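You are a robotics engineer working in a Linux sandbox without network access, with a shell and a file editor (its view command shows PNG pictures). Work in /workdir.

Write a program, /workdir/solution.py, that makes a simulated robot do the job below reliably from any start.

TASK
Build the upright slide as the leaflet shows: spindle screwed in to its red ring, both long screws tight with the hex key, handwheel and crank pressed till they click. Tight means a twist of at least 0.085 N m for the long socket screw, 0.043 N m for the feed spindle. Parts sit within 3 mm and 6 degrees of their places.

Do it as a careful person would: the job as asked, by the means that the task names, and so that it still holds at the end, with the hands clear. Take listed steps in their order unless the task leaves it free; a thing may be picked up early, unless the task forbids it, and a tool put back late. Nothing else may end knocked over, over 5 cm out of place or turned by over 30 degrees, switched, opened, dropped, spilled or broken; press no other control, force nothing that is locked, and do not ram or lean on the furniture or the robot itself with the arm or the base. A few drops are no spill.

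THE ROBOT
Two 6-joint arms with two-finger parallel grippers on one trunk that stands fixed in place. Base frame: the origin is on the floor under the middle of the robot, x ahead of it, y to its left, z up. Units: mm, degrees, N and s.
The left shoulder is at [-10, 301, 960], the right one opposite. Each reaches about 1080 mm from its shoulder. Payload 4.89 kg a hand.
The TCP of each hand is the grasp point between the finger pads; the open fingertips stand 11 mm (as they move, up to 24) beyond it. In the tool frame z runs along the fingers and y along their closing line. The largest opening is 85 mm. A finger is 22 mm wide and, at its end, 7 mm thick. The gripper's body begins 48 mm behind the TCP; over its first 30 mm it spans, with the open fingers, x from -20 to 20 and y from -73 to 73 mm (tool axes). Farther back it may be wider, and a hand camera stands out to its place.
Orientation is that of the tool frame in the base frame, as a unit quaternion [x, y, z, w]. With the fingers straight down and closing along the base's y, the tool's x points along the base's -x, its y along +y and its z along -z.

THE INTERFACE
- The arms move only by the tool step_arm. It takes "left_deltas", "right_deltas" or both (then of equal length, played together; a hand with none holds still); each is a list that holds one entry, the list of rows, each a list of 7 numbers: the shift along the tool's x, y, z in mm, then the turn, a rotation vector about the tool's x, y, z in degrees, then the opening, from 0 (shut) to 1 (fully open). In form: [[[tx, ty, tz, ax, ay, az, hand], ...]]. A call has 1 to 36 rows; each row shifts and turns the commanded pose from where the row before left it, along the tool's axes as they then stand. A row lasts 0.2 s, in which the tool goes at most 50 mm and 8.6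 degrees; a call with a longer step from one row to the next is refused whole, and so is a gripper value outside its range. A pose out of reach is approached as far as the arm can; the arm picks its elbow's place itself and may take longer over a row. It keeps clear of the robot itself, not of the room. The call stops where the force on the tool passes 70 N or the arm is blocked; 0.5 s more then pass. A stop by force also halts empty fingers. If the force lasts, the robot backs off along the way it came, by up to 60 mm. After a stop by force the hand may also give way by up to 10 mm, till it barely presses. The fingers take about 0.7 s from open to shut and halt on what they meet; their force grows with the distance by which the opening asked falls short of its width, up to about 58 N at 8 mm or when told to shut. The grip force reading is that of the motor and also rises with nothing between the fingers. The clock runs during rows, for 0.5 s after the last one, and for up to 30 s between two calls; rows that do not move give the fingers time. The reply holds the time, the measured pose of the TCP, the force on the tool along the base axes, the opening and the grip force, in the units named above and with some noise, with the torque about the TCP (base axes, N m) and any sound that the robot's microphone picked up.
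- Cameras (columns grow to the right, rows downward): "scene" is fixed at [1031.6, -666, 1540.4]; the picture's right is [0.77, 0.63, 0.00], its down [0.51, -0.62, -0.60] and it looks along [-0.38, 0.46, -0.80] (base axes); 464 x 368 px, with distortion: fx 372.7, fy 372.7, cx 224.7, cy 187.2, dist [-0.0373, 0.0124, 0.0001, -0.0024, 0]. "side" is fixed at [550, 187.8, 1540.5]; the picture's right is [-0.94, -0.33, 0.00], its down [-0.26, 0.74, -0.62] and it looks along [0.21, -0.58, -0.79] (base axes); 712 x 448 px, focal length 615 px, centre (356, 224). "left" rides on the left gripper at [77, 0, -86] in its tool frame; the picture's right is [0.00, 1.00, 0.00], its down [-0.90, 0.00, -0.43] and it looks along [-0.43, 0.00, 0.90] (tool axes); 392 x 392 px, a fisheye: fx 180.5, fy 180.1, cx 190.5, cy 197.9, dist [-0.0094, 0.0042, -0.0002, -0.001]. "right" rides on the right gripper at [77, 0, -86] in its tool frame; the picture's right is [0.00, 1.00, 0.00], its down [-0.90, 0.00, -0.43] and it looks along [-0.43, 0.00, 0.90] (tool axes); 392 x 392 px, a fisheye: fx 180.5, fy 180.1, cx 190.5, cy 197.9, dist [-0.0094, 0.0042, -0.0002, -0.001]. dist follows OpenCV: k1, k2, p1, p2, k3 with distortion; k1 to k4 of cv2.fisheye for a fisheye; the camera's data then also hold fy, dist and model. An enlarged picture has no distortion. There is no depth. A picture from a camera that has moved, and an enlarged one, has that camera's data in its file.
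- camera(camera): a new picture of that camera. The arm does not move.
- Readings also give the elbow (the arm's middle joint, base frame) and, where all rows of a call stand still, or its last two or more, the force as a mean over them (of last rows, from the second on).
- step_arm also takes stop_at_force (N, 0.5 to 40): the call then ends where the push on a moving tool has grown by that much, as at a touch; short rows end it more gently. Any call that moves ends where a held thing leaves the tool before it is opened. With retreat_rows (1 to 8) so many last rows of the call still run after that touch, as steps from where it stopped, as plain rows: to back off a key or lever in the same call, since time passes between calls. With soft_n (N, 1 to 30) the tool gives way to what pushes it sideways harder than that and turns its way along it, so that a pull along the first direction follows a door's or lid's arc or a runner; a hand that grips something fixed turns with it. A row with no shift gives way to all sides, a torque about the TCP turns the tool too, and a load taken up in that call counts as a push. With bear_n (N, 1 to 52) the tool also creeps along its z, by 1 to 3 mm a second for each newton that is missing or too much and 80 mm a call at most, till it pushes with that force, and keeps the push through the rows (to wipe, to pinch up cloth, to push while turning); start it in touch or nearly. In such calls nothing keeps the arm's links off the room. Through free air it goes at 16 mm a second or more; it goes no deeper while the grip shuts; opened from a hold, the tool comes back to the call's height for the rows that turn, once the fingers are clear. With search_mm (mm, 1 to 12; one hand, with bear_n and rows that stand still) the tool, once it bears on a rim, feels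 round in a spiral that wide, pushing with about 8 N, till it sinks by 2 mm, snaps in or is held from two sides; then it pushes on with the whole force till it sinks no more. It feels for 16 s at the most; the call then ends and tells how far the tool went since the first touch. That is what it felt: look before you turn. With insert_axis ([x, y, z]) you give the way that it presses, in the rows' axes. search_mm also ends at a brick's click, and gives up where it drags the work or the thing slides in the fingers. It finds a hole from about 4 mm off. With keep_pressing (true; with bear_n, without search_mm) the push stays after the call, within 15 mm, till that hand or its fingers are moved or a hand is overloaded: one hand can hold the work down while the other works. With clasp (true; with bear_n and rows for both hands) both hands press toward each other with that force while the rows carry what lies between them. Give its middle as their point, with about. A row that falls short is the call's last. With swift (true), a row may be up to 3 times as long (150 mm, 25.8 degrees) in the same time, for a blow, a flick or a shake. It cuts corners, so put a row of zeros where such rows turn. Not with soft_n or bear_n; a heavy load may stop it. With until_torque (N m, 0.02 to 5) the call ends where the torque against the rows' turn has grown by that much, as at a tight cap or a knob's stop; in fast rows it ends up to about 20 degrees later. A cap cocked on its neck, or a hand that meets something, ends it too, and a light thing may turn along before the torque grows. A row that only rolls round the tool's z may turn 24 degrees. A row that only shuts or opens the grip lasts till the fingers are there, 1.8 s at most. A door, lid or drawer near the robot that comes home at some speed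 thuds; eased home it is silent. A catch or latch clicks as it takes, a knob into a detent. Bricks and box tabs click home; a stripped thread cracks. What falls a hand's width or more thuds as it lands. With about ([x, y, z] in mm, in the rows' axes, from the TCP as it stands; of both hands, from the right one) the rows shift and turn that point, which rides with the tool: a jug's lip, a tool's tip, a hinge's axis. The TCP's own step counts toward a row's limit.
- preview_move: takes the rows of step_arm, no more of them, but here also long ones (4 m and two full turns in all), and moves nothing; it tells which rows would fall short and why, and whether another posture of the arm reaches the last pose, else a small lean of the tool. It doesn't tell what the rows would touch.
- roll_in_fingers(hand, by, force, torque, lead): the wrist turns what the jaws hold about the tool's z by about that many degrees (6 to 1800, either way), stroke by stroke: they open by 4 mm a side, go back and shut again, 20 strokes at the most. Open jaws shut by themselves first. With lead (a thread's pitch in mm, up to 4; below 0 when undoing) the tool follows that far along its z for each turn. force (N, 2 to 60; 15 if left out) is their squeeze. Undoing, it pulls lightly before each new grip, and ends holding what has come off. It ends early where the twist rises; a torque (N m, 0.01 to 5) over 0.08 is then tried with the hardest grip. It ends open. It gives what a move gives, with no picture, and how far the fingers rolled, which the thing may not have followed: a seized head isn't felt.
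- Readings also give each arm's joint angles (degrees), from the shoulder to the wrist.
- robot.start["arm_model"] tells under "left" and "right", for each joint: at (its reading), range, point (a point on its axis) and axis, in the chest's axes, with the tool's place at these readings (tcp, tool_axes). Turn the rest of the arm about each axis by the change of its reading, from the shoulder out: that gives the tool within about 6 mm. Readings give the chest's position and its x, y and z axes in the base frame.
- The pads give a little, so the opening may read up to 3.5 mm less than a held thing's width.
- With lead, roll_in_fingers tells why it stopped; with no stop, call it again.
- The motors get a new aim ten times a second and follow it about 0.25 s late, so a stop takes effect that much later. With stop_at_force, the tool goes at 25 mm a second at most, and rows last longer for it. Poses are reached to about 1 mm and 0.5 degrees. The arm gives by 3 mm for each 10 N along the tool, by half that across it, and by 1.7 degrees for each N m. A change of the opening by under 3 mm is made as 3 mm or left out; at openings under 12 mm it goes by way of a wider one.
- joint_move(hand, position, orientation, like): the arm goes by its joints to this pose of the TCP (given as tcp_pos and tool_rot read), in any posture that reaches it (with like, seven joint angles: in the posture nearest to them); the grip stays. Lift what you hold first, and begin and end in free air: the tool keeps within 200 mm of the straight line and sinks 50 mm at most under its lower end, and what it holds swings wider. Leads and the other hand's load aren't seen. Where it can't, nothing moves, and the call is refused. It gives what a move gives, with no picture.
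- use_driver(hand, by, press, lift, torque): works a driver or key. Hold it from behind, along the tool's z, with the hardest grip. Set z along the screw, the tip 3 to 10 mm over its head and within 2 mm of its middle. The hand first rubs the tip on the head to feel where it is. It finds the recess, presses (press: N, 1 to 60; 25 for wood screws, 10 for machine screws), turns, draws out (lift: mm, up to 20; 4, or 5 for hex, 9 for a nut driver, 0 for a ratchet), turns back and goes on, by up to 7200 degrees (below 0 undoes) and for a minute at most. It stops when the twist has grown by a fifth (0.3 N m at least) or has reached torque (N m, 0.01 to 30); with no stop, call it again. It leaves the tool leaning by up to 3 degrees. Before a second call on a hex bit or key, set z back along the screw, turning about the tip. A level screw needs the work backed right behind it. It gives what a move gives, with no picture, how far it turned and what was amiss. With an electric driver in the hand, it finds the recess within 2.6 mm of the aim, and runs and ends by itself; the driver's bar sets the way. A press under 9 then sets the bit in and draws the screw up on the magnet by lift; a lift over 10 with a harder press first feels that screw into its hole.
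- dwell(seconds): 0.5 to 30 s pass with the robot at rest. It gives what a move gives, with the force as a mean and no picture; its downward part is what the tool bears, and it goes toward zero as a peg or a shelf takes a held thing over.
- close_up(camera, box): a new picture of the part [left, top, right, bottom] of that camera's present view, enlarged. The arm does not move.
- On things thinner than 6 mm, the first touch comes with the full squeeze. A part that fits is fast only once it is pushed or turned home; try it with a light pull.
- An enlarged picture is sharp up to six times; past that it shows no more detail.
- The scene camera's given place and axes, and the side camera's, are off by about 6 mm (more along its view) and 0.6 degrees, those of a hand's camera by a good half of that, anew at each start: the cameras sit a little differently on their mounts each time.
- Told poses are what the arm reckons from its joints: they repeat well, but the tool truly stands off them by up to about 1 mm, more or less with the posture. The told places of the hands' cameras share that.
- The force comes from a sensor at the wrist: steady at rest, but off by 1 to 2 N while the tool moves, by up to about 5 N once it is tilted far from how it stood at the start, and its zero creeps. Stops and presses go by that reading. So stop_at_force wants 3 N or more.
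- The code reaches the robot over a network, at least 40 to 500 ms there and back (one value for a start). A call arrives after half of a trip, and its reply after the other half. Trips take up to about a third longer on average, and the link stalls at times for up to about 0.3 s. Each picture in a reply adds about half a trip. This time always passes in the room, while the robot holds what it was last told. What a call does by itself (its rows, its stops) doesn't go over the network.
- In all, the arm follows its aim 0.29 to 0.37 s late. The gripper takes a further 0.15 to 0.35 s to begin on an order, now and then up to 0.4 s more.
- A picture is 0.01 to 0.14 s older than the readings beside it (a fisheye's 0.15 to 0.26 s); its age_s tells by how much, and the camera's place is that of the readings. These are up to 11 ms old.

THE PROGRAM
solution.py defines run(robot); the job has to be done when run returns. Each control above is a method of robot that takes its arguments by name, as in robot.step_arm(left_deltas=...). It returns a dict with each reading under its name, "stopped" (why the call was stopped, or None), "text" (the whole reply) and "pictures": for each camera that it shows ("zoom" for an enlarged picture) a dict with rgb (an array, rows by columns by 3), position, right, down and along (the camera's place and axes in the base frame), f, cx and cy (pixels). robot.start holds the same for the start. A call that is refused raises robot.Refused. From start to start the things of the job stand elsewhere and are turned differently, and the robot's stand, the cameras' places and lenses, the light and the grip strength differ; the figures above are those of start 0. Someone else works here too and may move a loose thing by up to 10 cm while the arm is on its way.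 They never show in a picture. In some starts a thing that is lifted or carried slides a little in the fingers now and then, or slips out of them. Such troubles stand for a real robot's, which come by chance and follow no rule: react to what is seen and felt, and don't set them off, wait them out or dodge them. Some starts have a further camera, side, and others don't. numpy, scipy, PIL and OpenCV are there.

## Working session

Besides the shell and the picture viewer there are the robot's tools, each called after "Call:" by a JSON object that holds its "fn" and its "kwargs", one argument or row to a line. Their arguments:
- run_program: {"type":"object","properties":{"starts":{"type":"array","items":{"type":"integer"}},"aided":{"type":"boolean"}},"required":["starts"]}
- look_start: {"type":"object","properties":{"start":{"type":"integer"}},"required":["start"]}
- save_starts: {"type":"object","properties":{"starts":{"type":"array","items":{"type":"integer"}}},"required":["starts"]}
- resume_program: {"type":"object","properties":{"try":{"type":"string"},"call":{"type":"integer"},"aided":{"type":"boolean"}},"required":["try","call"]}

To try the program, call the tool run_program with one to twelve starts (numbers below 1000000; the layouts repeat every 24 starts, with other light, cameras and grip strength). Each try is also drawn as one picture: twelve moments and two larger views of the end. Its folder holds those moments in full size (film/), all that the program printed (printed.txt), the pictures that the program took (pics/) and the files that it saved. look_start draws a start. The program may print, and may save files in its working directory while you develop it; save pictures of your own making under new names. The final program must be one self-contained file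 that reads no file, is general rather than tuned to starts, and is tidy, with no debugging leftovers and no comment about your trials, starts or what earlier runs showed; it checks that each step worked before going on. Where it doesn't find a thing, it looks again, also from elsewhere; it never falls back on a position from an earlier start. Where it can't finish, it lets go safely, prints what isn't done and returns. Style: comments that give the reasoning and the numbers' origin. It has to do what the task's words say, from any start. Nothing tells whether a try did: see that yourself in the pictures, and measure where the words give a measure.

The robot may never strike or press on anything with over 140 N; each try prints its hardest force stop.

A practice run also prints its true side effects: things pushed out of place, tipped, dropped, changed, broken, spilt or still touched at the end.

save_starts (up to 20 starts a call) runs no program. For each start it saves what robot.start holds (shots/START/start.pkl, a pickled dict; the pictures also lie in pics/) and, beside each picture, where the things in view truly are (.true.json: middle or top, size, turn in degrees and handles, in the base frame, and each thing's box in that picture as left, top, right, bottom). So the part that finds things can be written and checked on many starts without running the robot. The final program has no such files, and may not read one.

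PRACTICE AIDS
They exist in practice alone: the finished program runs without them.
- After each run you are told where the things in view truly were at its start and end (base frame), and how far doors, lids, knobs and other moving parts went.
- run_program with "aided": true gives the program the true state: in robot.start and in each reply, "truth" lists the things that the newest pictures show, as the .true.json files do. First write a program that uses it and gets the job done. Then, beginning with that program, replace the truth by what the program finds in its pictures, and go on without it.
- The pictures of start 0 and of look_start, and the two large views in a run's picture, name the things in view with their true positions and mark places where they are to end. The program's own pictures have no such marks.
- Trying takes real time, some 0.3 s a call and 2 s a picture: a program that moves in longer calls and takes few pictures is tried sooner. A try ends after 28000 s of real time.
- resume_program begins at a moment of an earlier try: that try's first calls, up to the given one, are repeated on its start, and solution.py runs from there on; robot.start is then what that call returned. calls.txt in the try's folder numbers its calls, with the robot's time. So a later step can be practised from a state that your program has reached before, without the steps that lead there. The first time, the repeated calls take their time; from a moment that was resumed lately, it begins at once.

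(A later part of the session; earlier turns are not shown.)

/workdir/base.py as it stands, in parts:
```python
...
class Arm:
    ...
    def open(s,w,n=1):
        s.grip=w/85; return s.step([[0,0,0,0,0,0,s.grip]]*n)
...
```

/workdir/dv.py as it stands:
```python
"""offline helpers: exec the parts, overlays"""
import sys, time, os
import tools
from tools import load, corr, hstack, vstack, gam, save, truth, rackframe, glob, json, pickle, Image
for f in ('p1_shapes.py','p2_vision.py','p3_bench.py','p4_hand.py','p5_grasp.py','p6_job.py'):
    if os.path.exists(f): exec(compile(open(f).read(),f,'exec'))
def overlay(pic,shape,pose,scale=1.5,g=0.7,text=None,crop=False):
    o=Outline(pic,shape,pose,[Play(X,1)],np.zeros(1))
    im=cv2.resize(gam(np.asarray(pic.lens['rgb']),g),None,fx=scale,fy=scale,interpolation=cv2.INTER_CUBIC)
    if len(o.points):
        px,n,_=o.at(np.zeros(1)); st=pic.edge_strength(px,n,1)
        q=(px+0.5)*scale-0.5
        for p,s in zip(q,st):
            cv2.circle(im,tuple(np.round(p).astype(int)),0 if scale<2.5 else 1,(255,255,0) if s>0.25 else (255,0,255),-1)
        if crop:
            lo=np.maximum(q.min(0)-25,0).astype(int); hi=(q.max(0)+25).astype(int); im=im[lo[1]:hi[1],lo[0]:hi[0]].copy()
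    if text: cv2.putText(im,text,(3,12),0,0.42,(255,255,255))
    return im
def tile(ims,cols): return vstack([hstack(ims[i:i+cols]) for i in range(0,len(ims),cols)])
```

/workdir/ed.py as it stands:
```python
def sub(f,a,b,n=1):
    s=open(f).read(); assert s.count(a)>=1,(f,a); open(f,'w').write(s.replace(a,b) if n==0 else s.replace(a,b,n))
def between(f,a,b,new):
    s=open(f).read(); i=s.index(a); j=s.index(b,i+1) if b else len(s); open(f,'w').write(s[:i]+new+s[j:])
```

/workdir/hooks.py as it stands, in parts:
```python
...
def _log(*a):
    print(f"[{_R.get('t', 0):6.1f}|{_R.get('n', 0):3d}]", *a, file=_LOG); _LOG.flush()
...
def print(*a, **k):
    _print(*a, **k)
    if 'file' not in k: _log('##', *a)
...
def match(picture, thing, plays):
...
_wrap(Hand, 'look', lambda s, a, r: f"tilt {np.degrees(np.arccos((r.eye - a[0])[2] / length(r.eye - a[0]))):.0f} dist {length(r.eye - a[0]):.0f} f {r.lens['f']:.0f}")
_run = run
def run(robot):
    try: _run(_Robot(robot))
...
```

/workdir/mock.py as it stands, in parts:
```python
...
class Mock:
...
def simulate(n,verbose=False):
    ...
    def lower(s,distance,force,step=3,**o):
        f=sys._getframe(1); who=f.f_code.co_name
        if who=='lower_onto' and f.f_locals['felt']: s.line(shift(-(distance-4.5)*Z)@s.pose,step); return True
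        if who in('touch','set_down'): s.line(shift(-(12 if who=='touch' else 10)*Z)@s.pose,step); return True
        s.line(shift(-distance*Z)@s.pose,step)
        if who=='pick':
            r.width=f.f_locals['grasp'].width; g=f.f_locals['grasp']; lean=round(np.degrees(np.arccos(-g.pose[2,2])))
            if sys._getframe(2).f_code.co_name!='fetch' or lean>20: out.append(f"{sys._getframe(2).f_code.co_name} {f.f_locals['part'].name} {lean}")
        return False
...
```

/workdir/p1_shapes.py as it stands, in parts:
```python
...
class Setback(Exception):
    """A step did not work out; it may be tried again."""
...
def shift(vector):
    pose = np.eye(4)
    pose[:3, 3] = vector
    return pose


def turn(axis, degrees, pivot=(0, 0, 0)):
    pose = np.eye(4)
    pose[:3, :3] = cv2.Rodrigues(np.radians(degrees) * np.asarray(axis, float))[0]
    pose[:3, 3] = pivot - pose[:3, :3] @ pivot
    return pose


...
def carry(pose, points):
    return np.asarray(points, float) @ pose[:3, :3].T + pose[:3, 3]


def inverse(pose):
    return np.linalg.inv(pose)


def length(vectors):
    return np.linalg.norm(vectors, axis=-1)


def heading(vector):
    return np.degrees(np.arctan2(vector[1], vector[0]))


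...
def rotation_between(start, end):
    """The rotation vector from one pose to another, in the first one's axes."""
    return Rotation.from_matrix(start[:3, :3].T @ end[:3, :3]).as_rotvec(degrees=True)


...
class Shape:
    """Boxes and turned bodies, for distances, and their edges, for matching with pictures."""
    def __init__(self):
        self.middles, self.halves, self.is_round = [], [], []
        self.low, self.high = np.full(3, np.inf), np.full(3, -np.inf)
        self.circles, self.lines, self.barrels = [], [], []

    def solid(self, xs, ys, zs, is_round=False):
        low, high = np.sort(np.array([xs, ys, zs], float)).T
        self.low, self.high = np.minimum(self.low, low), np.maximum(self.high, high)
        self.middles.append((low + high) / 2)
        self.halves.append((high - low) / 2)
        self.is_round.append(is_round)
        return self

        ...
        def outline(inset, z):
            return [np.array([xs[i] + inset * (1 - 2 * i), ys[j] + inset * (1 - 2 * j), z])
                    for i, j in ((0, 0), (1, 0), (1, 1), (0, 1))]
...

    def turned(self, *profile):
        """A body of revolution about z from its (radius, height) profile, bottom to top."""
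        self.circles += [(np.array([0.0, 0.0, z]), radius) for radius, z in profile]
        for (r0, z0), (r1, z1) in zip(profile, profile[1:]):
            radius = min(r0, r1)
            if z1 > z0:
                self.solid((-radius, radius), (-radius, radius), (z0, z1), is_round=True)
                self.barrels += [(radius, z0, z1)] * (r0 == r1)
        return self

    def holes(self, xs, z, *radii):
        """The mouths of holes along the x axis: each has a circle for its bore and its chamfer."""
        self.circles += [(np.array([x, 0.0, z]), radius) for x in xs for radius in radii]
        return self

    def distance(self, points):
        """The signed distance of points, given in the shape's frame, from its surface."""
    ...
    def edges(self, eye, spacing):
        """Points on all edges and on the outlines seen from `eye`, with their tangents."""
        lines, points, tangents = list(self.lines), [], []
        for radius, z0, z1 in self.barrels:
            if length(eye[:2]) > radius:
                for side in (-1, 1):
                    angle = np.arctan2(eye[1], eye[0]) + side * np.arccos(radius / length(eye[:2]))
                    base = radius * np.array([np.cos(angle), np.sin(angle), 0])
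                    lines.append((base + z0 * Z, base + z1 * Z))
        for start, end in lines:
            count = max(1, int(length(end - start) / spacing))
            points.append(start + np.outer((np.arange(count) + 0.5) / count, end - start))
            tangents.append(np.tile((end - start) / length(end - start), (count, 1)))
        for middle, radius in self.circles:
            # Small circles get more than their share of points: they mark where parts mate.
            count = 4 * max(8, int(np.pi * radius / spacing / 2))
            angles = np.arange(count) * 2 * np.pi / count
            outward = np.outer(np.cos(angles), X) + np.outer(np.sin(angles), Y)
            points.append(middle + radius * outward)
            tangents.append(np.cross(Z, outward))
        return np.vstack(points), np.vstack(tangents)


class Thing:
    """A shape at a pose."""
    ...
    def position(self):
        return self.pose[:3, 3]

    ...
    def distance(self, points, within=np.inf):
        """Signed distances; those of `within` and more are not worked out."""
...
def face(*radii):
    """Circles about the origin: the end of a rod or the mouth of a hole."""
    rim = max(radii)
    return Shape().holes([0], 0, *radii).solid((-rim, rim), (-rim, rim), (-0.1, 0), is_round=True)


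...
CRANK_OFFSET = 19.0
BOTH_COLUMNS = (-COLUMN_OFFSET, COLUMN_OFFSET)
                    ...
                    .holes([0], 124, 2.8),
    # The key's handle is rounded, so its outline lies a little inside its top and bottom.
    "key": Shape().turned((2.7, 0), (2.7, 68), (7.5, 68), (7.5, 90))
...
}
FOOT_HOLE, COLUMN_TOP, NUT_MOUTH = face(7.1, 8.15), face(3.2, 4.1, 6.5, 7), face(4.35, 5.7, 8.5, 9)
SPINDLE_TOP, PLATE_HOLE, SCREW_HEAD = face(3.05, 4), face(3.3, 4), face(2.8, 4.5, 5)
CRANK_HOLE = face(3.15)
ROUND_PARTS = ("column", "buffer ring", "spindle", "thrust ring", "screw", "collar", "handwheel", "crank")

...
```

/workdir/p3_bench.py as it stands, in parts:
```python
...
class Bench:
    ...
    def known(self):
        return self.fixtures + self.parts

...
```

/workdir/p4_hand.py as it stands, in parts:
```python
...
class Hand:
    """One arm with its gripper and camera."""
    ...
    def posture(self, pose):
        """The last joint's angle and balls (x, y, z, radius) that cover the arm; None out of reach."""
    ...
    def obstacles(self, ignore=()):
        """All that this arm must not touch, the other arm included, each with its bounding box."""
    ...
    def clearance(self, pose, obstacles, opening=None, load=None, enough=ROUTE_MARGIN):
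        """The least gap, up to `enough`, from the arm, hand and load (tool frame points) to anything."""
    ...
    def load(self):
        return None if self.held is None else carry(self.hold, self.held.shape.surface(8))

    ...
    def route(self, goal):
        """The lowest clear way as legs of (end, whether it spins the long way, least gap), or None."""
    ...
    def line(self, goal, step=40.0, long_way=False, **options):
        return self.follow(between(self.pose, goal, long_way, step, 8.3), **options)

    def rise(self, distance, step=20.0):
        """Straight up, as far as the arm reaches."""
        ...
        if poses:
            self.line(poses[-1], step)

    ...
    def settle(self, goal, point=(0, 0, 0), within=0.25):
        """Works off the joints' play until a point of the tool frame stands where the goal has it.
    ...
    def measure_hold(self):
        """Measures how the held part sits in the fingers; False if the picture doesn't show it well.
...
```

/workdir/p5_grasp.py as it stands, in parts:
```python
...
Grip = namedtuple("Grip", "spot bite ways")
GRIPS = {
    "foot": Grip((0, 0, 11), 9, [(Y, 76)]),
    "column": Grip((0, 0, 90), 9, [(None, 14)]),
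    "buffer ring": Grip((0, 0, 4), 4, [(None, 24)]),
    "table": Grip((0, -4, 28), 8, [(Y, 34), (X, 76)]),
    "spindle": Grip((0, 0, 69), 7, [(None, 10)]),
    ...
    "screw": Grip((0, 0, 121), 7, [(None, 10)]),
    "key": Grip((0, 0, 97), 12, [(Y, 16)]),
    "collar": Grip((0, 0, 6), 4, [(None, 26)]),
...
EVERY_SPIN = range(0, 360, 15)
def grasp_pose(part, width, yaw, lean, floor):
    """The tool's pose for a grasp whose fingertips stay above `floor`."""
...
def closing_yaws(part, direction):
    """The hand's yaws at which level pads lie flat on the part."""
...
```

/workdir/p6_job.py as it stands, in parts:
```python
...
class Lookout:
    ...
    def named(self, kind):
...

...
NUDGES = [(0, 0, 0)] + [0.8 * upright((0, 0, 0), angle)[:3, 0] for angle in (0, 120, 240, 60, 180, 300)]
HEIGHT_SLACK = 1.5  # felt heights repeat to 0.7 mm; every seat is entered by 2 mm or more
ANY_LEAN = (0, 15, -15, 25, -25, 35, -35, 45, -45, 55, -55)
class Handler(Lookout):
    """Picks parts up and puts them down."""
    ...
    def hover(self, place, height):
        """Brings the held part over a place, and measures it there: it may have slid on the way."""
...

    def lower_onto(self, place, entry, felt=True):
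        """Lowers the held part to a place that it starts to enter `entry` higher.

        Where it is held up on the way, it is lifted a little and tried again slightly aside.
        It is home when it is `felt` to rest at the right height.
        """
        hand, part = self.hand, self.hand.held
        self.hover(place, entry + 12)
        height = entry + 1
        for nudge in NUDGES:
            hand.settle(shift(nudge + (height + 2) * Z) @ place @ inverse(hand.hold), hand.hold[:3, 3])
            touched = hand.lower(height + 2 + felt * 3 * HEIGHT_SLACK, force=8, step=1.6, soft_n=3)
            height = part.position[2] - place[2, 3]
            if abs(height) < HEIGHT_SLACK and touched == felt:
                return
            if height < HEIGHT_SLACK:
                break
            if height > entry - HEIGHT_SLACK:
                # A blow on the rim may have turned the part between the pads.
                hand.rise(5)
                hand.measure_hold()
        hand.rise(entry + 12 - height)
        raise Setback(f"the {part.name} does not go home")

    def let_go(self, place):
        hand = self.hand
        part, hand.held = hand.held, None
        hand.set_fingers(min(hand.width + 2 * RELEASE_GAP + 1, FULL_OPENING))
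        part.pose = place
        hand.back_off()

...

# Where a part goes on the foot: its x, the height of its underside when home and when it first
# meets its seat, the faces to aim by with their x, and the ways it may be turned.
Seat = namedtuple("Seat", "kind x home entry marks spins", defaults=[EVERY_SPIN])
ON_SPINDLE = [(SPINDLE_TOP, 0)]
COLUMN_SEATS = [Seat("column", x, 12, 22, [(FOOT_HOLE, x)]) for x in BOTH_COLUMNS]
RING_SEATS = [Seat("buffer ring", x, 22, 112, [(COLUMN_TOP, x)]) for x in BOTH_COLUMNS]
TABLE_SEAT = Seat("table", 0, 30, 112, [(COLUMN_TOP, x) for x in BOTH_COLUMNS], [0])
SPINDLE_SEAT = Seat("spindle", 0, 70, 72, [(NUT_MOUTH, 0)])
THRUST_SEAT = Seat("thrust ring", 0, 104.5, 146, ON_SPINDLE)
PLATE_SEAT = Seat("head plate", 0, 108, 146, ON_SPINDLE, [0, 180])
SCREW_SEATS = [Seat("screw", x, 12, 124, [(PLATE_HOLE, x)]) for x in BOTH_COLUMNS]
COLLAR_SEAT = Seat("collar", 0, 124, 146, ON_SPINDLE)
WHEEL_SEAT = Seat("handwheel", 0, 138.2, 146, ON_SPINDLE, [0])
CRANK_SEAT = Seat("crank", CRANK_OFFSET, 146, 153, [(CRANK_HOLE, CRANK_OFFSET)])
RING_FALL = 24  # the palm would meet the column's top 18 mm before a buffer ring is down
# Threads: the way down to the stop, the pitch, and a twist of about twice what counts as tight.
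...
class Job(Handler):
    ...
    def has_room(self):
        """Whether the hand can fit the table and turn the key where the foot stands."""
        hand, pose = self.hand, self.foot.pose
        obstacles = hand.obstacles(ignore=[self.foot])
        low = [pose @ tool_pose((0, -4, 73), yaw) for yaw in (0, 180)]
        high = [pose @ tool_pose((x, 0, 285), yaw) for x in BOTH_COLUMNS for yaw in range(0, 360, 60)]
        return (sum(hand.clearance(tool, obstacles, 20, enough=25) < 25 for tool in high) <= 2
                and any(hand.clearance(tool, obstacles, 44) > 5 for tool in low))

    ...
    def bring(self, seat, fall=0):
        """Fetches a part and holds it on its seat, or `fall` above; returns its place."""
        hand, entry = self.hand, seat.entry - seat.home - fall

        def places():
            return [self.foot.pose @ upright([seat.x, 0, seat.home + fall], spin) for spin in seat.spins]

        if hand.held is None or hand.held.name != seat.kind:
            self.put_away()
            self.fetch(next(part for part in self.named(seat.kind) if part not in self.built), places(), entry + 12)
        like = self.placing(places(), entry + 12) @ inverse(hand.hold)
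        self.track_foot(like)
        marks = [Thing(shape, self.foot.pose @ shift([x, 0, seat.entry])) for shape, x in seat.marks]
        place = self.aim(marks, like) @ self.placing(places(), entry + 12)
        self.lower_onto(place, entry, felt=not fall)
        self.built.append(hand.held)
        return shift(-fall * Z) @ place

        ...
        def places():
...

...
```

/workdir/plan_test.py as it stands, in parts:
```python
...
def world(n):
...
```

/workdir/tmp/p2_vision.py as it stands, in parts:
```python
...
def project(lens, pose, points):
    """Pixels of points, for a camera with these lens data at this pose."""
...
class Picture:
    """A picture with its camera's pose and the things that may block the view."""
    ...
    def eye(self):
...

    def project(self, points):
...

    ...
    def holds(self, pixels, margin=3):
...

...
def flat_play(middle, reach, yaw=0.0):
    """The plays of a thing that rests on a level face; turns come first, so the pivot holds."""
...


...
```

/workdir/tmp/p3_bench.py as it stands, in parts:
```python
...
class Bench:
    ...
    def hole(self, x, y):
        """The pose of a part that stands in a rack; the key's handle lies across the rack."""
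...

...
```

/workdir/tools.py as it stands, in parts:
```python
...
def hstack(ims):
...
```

View /workdir/tmp/sheet.png

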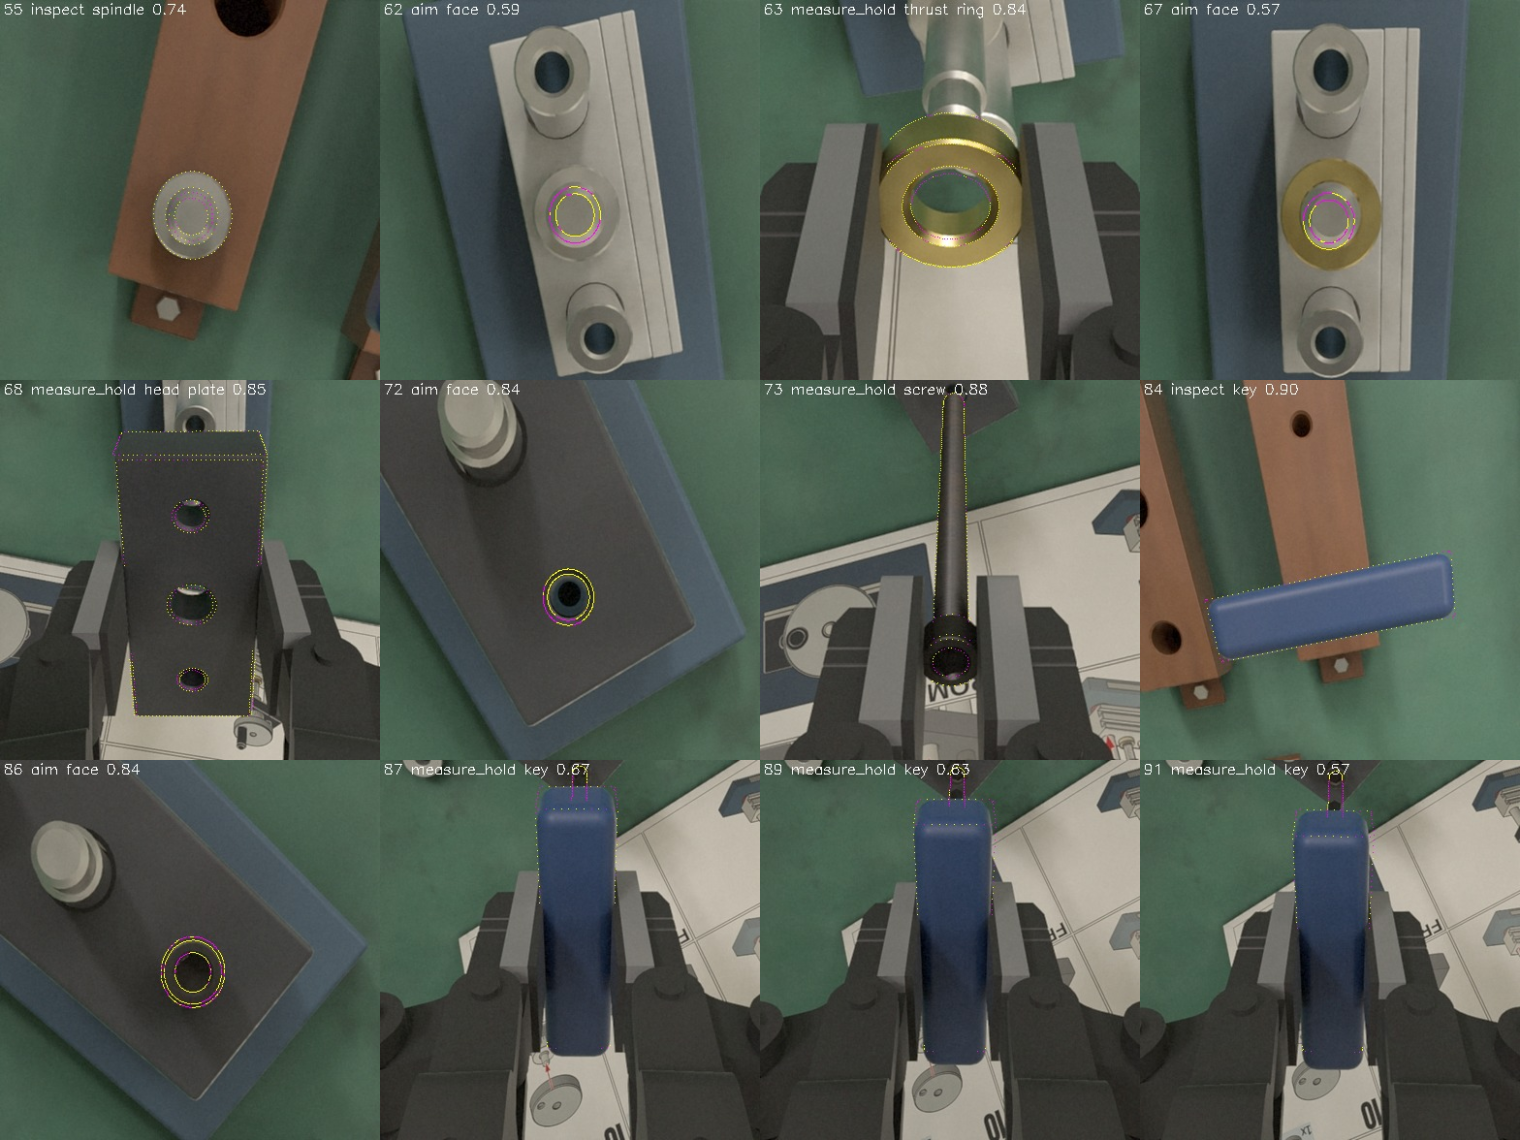

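```bash
cd /workdir && ls -l --time-style=full-iso runs/024_start20/pics/0{0,9}[0-2]*.png runs/024_start20/pics/ | awk '{print $7,$9}' | sed -n '1,3p;$p'; ls -l --time-style=full-iso runs/024_start20/*.png runs/024_start0/*.png | awk '{print $7,$9}'
python3 - <<'EOF'
from ed import *
# rounded bars
sub('p1_shapes.py','''        self.circles, self.lines, self.barrels = [], [], []
''','''        self.circles, self.lines, self.barrels = [], [], []
        self.fillets = []
''')
sub('p1_shapes.py','''    def turned(self, *profile):''','''    def rounded(self, xs, ys, zs, radius):
        """A block with rounded edges, which show only where they are part of its outline."""
        sides = np.array([xs, ys, zs], float)
        for along in range(3):
            for signs in itertools.product((-1, 1), repeat=2):
                outward = np.insert(signs, along, 0)
                middle = sides.mean(1) + outward * (np.ptp(sides, axis=1) / 2 - radius)
                half = np.eye(3)[along] * (np.ptp(sides[along]) / 2 - radius)
                self.fillets.append((middle - half, middle + half, radius, outward))
        return self.solid(*sides + np.array([0.3, -0.3]) * radius)

    def turned(self, *profile):''')
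sub('p1_shapes.py','''        for start, end in lines:
''','''        for start, end, radius, outward in self.fillets:
            normal = np.cross(end - start, eye - start)
            normal *= np.sign(normal @ outward) / length(normal)
            if (normal * outward >= 0).all():
                lines.append((start + radius * normal, end + radius * normal))
        for start, end in lines:
''')
between('p1_shapes.py',"    # The key's handle is rounded",'    "collar"','''    "key": Shape().turned((2.7, 0), (2.7, 68), (7.5, 68), (7.5, 90)).rounded((-34, 34), (-8, 8), (90, 106), 3),
''')
between('p1_shapes.py','FOOT_HOLE, COLUMN_TOP','ROUND_PARTS','''# Faces to aim by.
FOOT_HOLE, COLUMN_TOP, NUT_MOUTH = face(7.1, 8.15), face(3.2, 4.1, 6.5, 7), face(4.35, 5.7, 8.5, 9)
PLATE_HOLE, SCREW_HEAD, COLLAR_TOP = face(3.3, 4), face(2.8, 4.5, 5), face(5.1, 5.7, 13)
SPINDLE_TOP, CRANK_HOLE = face(3.05, 4).holes([0], -9.6, 5), face(3.15)
''')
sub('p5_grasp.py','"key": Grip((0, 0, 97), 12, [(Y, 16)]),','"key": Grip((0, 0, 98), 12, [(X, 68), (Y, 16)]),  # lengthwise, the handle hides no shaft')
between('p6_job.py','# Where a part goes on the foot','RING_FALL','''# Where a part goes on the foot: its x, the height of its underside when home and when it first
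# meets its seat, the faces to aim by with their x and height, and the ways it may be turned.
Seat = namedtuple("Seat", "kind x home entry marks spins", defaults=[EVERY_SPIN])
COLUMN_TOPS = [(COLUMN_TOP, x, 112) for x in BOTH_COLUMNS]
COLUMN_SEATS = [Seat("column", x, 12, 22, [(FOOT_HOLE, x, 22)]) for x in BOTH_COLUMNS]
RING_SEATS = [Seat("buffer ring", x, 22, 112, [(COLUMN_TOP, x, 112)]) for x in BOTH_COLUMNS]
TABLE_SEAT = Seat("table", 0, 30, 112, COLUMN_TOPS, [0])
SPINDLE_SEAT = Seat("spindle", 0, 70, 72, [(NUT_MOUTH, 0, 72)])
THRUST_SEAT = Seat("thrust ring", 0, 104.5, 146, COLUMN_TOPS)
PLATE_SEAT = Seat("head plate", 0, 108, 146, COLUMN_TOPS, [0, 180])
SCREW_SEATS = [Seat("screw", x, 12, 124, [(PLATE_HOLE, x, 124)]) for x in BOTH_COLUMNS]
COLLAR_SEAT = Seat("collar", 0, 124, 146, [(SPINDLE_TOP, 0, 146)])
WHEEL_SEAT = Seat("handwheel", 0, 138.2, 146, [(COLLAR_TOP, 0, 136)], [0])
CRANK_SEAT = Seat("crank", CRANK_OFFSET, 146, 153, [(CRANK_HOLE, CRANK_OFFSET, 153)])
''')
sub('p6_job.py','shift([x, 0, seat.entry])) for shape, x in seat.marks]','shift([x, 0, z])) for shape, x, z in seat.marks]')
between('p6_job.py','    def lower_onto(self','    def let_go','''    def lower_onto(self, place, entry, is_rest=True):
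        """Lowers the held part to a place that it starts to enter `entry` higher.

        The hand is sent well below a place where the part should come to rest, so that it is
        felt there.  If it is held up on the way, it is lifted a little and tried slightly aside.
        """
        hand, part = self.hand, self.hand.held
        self.hover(place, entry + 12)
        height, slack = entry + 1, min(3, 0.7 * entry)
        for nudge in NUDGES:
            hand.settle(shift(nudge + (height + 2) * Z) @ place @ inverse(hand.hold), hand.hold[:3, 3])
            hand.lower(height + 2 + 9 * is_rest, force=8, step=1.6, soft_n=3)
            height = part.position[2] - place[2, 3]
            if abs(height) < slack:
                return
            if height < 0:
                break
            if height > entry - slack:
                # A blow on the rim may have turned the part between the pads.
                hand.rise(5)
                hand.measure_hold()
        if part.name in ("spindle", "screw") and height < 10:
            # A thread catches at the first touch, and would bring the whole slide along.
            hand.line(turn(Z, 100, part.position) @ hand.pose)
        hand.rise(entry + 12 - height, step=5)
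        raise Setback(f"the {part.name} does not go home")

''')
sub('p6_job.py','felt=not fall','is_rest=not fall')
sub('p6_job.py','HEIGHT_SLACK = 1.5  # felt heights repeat to 0.7 mm; every seat is entered by 2 mm or more','HEIGHT_SLACK = 2.0  # felt heights repeat to 0.7 mm, and the arm is off by up to 1 mm')
sub('p6_job.py','hand.clearance(tool, obstacles, 20, enough=25)','hand.clearance(tool, obstacles, 68, enough=25)')
sub('mock.py',"f.f_locals['felt']: s.line(shift(-(distance-4.5)*Z)","f.f_locals['is_rest']: s.line(shift(-(distance-9)*Z)")
sub('hooks.py','_run = run\n','''_settle, _follow = Hand.settle, Hand.follow
def _s(s, goal, point=(0, 0, 0), **k):
    out = []
    def note(): out.append(f"{carry(goal, point) - carry(s.pose, point)} {length(rotation_between(s.pose, goal)):.2f}")
    def f(*a, **kw): r = _follow(s, *a, **kw); note(); return r
    note(); s.follow = f
    try: _settle(s, goal, point, **k)
    finally: del s.follow; _log('  settle', *out)
Hand.settle = _s
_run = run
''')
EOF
cat > dbg2.py <<'EOF'
from mock import *
import traceback
def why(s,p,load,opening=None,ignore=()):
    ob=s.obstacles(ignore); gs=[s.clearance(p,([t],lo[None],hi[None]),opening,load=load) for t,lo,hi in zip(*ob)]; i=int(np.argmin(gs))
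    sys.stdout.write(f'   {p[:3,3].round()} {p[:3,2].round(2)} dist {length((p[:3,3]-s.shoulder)[:2]):.0f} gap {gs[i]:.1f} {ob[0][i].name or i}\n')
old=Hand.travel
def travel(s,b):
    if s.route(b) is None:
        for p in (s.pose,b): why(s,p,s.load())
        sys.stdout.write(' '.join(f.name for f in traceback.extract_stack()[-6:])+'\n'); raise KeyError
    return old(s,b)
Hand.travel=travel
oldp=Handler.placing
def placing(s,places,lift):
    try: return oldp(s,places,lift)
    except Setback:
        for p in places[:3]: why(s.hand,p@inverse(s.hand.hold),None,s.hand.width+8,[s.hand.held]); why(s.hand,shift(lift*Z)@p@inverse(s.hand.hold),None,s.hand.width+8,[s.hand.held])
        sys.stdout.write(' '.join(f.name for f in traceback.extract_stack()[-6:])+'\n'); raise KeyError
Handler.placing=placing
for n in sys.argv[1:]:
    try: sys.stdout.write(n+'\n'); simulate(int(n))
    except KeyError: pass
EOF
OMP_NUM_THREADS=1 timeout 500 python3 dbg2.py 7 8 11 17 18 23
```

```text
00:00:00.000000000 runs/024_start20/pics/000_left.png
00:00:00.000000000 runs/024_start20/pics/000_right.png
00:00:00.000000000 runs/024_start20/pics/000_scene.png
00:00:00.000000000 532_zoom.png
00:00:00.000000000 runs/024_start0/film.png
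00:00:00.000000000 runs/024_start20/film.png
7
   [ 792. -494.  831.] [ 0. -0. -1.] dist 736 gap 13.9 6
   [ 720. -468.  804.] [ 0. -0. -1.] dist 662 gap 5.7 6
attempt fit bring fetch pick travel
8
   [889. -97. 924.] [ 0. -0. -1.] dist 890 gap 14.0 0
   [876. -22. 870.] [-0.  0. -1.] dist 908 gap -1.6 key
run attempt tighten fetch pick travel
11
   [889. -97. 924.] [ 0. -0. -1.] dist 890 gap 14.0 0
   [876. -22. 870.] [-0.  0. -1.] dist 908 gap -1.6 key
run attempt tighten fetch pick travel
17
   [ 929. -198.  918.] [ 0. -0. -1.] dist 897 gap 14.0 0
   [ 877. -142. 1013.] [ 0. -0. -1.] dist 863 gap 12.0 head plate
attempt fit bring lower_onto hover travel
18
   [ 787. -428.  809.] [ 0. -0. -1.] dist 727 gap 14.0 0
   [ 819. -454.  806.] [ 0. -0. -1.] dist 760 gap 4.8 6
attempt fit bring fetch pick travel
23
   [ 763. -462.  809.] [-0. -0. -1.] dist 704 gap 14.0 0
   [ 718. -475.  806.] [ 1. -0. -1.] dist 661 gap 3.7 6
fit bring fetch relocate pick travells: cannot access 'runs/024_start20/pics/09[0-2]*.png': No such file or directory
```

```bash
cd /workdir && cat > lay.py <<'EOF'
from plan_test import *
ims=[]
for n in map(int,sys.argv[1:]):
    j=world(n); b=j.bench; S=0.75; im=np.full((620,500,3),255,np.uint8)
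    xs,ys=np.meshgrid(np.arange(500)/S-250,(250-np.arange(620)/S))
    P=carry(b.frame,np.stack([xs,ys,0*xs],-1))
    d=length((P-j.hand.shoulder)[...,:2])
    for r in (520,760,840,910): im[abs(d-r)<1]=(200,200,255)
    for z in (3,15,45,100):
        for t in b.known[1:]:
            m=t.distance(P+z*Z,2)<0; im[m]=(120,120,120) if not t.name else (0,120,0) if z<45 else (200,0,0)
    im[abs(xs+85)<1]=0
    for t in b.parts:
        q=carry(inverse(b.frame),t.middle); cv2.putText(im,t.name[:6],(int((q[0]+250)*S),int((250-q[1])*S)),0,0.35,(0,0,255))
    cv2.putText(im,str(n),(5,20),0,0.7,0); ims.append(im)
cv2.imwrite('tmp/lay.png',np.hstack(ims))
EOF
python3 lay.py 9 12 18
```

```text
(no output)
```

View /workdir/tmp/lay.png

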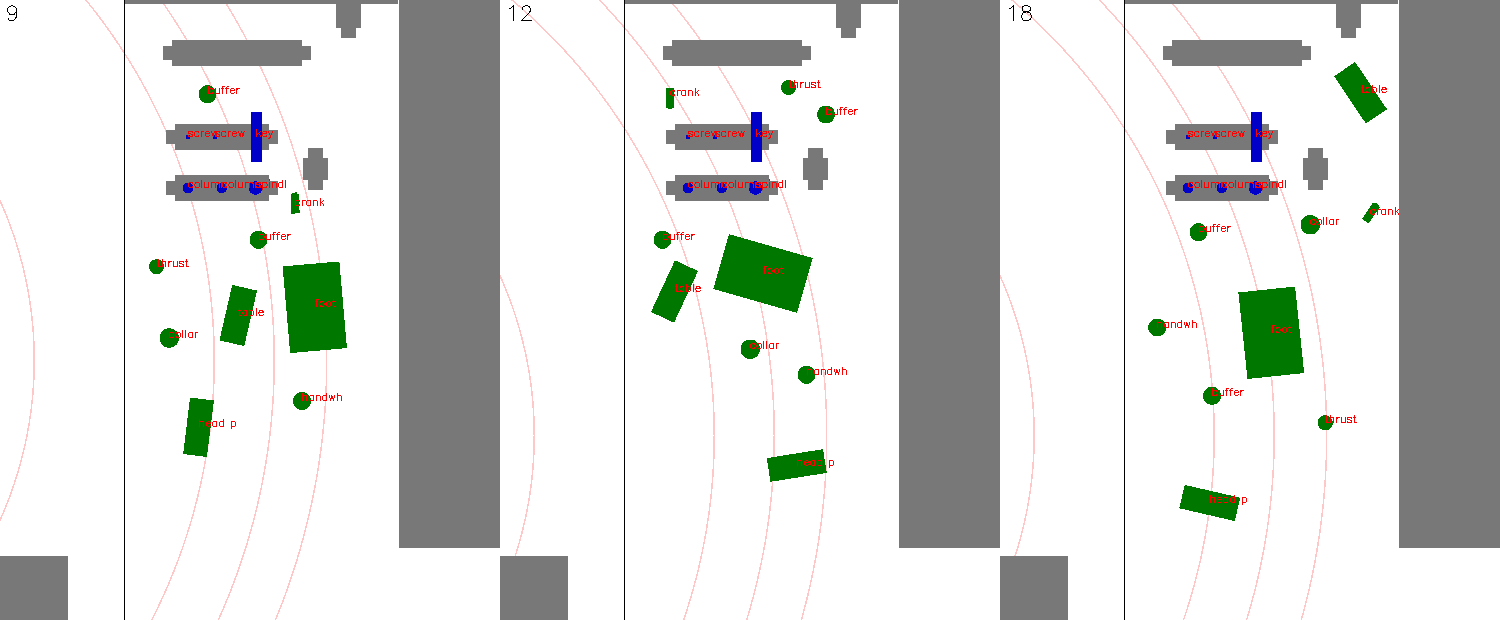

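```bash
cd /workdir && cat > dbg1.py <<'EOF'
from plan_test import *
def why(j,kind,idx=0):
    h=j.hand; part=j.named(kind)[idx]
    obs=h.obstacles(ignore=[part,j.bench.fixtures[0]]); out=[]
    for lean in (0,15,25,35,45,55,65):
      for d,w in GRIPS[kind].ways:
        best=None
        for s in (1,-1):
          for yaw in closing_yaws(part,d):
            pose=grasp_pose(part,w,yaw,s*lean,741.2)
            if h.posture(pose) and h.posture(shift(25*Z)@pose):
                gs=[min(h.clearance(q,([t],lo[None],hi[None]),w+7) for q in (pose,shift(25*Z)@pose)) for t,lo,hi in zip(*obs)]; i=int(np.argmin(gs))
                if best is None or gs[i]>best[0]: best=(round(float(gs[i]),1),obs[0][i].name or i,round(yaw),s)
        if best: out.append(f'{lean} w{w} {best}')
    print(*out,sep=' | ')
j=world(12); j.bench.parts=[p for p in j.bench.parts if p.name not in('column','spindle','buffer ring')]
key=j.named('key')[0]; hole=key.pose
for spin in (0,30,60,90,120,150):
    key.pose=hole@turn(Z,spin); print(spin,end=': '); why(j,'thrust ring')
j.bench.parts.remove(key); why(j,'thrust ring')
j=world(18); why(j,'crank')
EOF
OMP_NUM_THREADS=1 python3 dbg1.py
```

```text
0: 15 w20 (-4.6, 'key', 50, 1) | 25 w20 (-4.8, 'key', 80, 1) | 35 w20 (-5.2, 'key', 60, 1) | 45 w20 (-6.2, 'key', 270, -1) | 55 w20 (-5.7, 'key', 270, -1) | 65 w20 (-9.0, 0, 0, 1)
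30: 15 w20 (-2.5, 'key', 50, 1) | 25 w20 (-4.7, 'key', 230, -1) | 35 w20 (-4.8, 'key', 50, 1) | 45 w20 (-6.0, 'key', 90, 1) | 55 w20 (-5.7, 'key', 270, -1) | 65 w20 (-9.0, 0, 0, 1)
60: 15 w20 (-4.4, 'key', 50, 1) | 25 w20 (-4.9, 2, 30, 1) | 35 w20 (-2.3, 'key', 50, 1) | 45 w20 (-4.2, 'key', 240, -1) | 55 w20 (-5.7, 'key', 270, -1) | 65 w20 (-9.0, 0, 0, 1)
90: 15 w20 (-4.6, 'key', 50, 1) | 25 w20 (-4.7, 'key', 230, -1) | 35 w20 (-4.9, 'key', 50, 1) | 45 w20 (-4.8, 'key', 260, -1) | 55 w20 (-4.3, 0, 260, -1) | 65 w20 (-9.0, 0, 0, 1)
120: 15 w20 (-4.6, 'key', 50, 1) | 25 w20 (-4.8, 'key', 80, 1) | 35 w20 (-4.4, 'key', 60, 1) | 45 w20 (-5.1, 'key', 250, -1) | 55 w20 (-4.8, 'key', 260, -1) | 65 w20 (-9.0, 0, 0, 1)
150: 15 w20 (-5.1, 2, 40, 1) | 25 w20 (-4.9, 'key', 240, -1) | 35 w20 (-4.9, 'key', 240, -1) | 45 w20 (-5.8, 'key', 260, -1) | 55 w20 (-4.9, 'key', 260, -1) | 65 w20 (-9.0, 0, 0, 1)
15 w20 (0.9, 2, 230, -1) | 25 w20 (9.3, 0, 80, 1) | 35 w20 (10.2, 0, 270, -1) | 45 w20 (6.1, 0, 250, -1) | 55 w20 (-0.1, 0, 240, -1) | 65 w20 (-9.0, 0, 0, 1)
35 w13 (14.0, 0, 56, 1) | 45 w13 (14.0, 0, -124, -1) | 55 w13 (14.0, 0, -124, -1) | 65 w13 (-8.0, 'foot', -124, -1)
```

```bash
cd /workdir && python3 - <<'EOF'
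from dv import *
import pickle
# measure the rack holes in the pictures of start 20
d=pickle.load(open('runs/024_start20/m002.pkl','rb')); F=d['found']; print(F[:3,3],heading(F[:3,0]))
for m in (84,77,70,55):
    d=pickle.load(open(f'runs/024_start20/m{m:03d}.pkl','rb')); p=Picture(d['lens'],d['pose'])
    for name,x,y,rs in (('col',0,0,(7,7.3,7.6,8)),('col',45,0,(7,7.3,7.6,8)),('spi',90,0,(5,5.3,5.6,6,6.5)),('s1',0,68,(3,3.3,3.6,4,4.5)),('s2',36,68,(3,3.3,3.6,4,4.5))):
        P=F@shift([x,y,36])
        if not p.holds(p.project(P[:3,3]),25): continue
        res=[(match(p,Thing(face(r),P),flat_play(P[:3,3],5)),r) for r in rs]
        print(m,name,[(r,round(a.quality,2),carry(inverse(F),a.pose[:3,3])[:2].round(1).tolist()) for a,r in res if a.quality>0.6])
EOF
```

```text
[512.91509932 456.09562992 740.86124104] 45.16060788798569
84 spi [(5, 0.91, [90.7, 0.9]), (5.3, 0.86, [91.0, 0.2]), (5.6, 1.0, [90.5, -0.1]), (6, 1.0, [90.3, -0.1]), (6.5, 1.0, [89.9, -0.4])]
84 s2 [(3, 1.0, [33.6, 67.8]), (3.3, 1.0, [33.6, 67.8]), (3.6, 1.0, [33.0, 67.9]), (4, 0.97, [32.7, 67.8])]
77 s1 [(3, 1.0, [-2.4, 68.1]), (3.3, 1.0, [-2.4, 68.1]), (3.6, 1.0, [-3.0, 68.2]), (4, 0.84, [-3.2, 68.2]), (4.5, 0.61, [-2.0, 68.0])]
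77 s2 [(3, 0.78, [37.9, 65.8]), (3.3, 0.79, [38.0, 66.1]), (3.6, 0.76, [38.2, 66.1]), (4, 0.91, [38.1, 67.9]), (4.5, 0.97, [37.5, 68.2])]
70 s1 [(3, 0.77, [1.9, 66.7]), (3.3, 0.78, [2.2, 66.7]), (3.6, 0.69, [0.6, 67.6]), (4, 0.85, [2.2, 68.2]), (4.5, 0.98, [1.6, 68.4])]
70 s2 [(3, 0.74, [33.2, 68.7]), (3.3, 0.73, [33.5, 68.5]), (3.6, 0.77, [33.7, 68.1]), (4, 0.74, [34.2, 67.9]), (4.5, 0.61, [34.7, 68.4])]
55 spi [(5, 0.7, [89.5, 0.5]), (5.3, 0.7, [90.4, 0.8]), (5.6, 0.65, [90.2, 0.5]), (6, 0.77, [90.5, -0.7]), (6.5, 0.95, [90.2, -0.3])]
```

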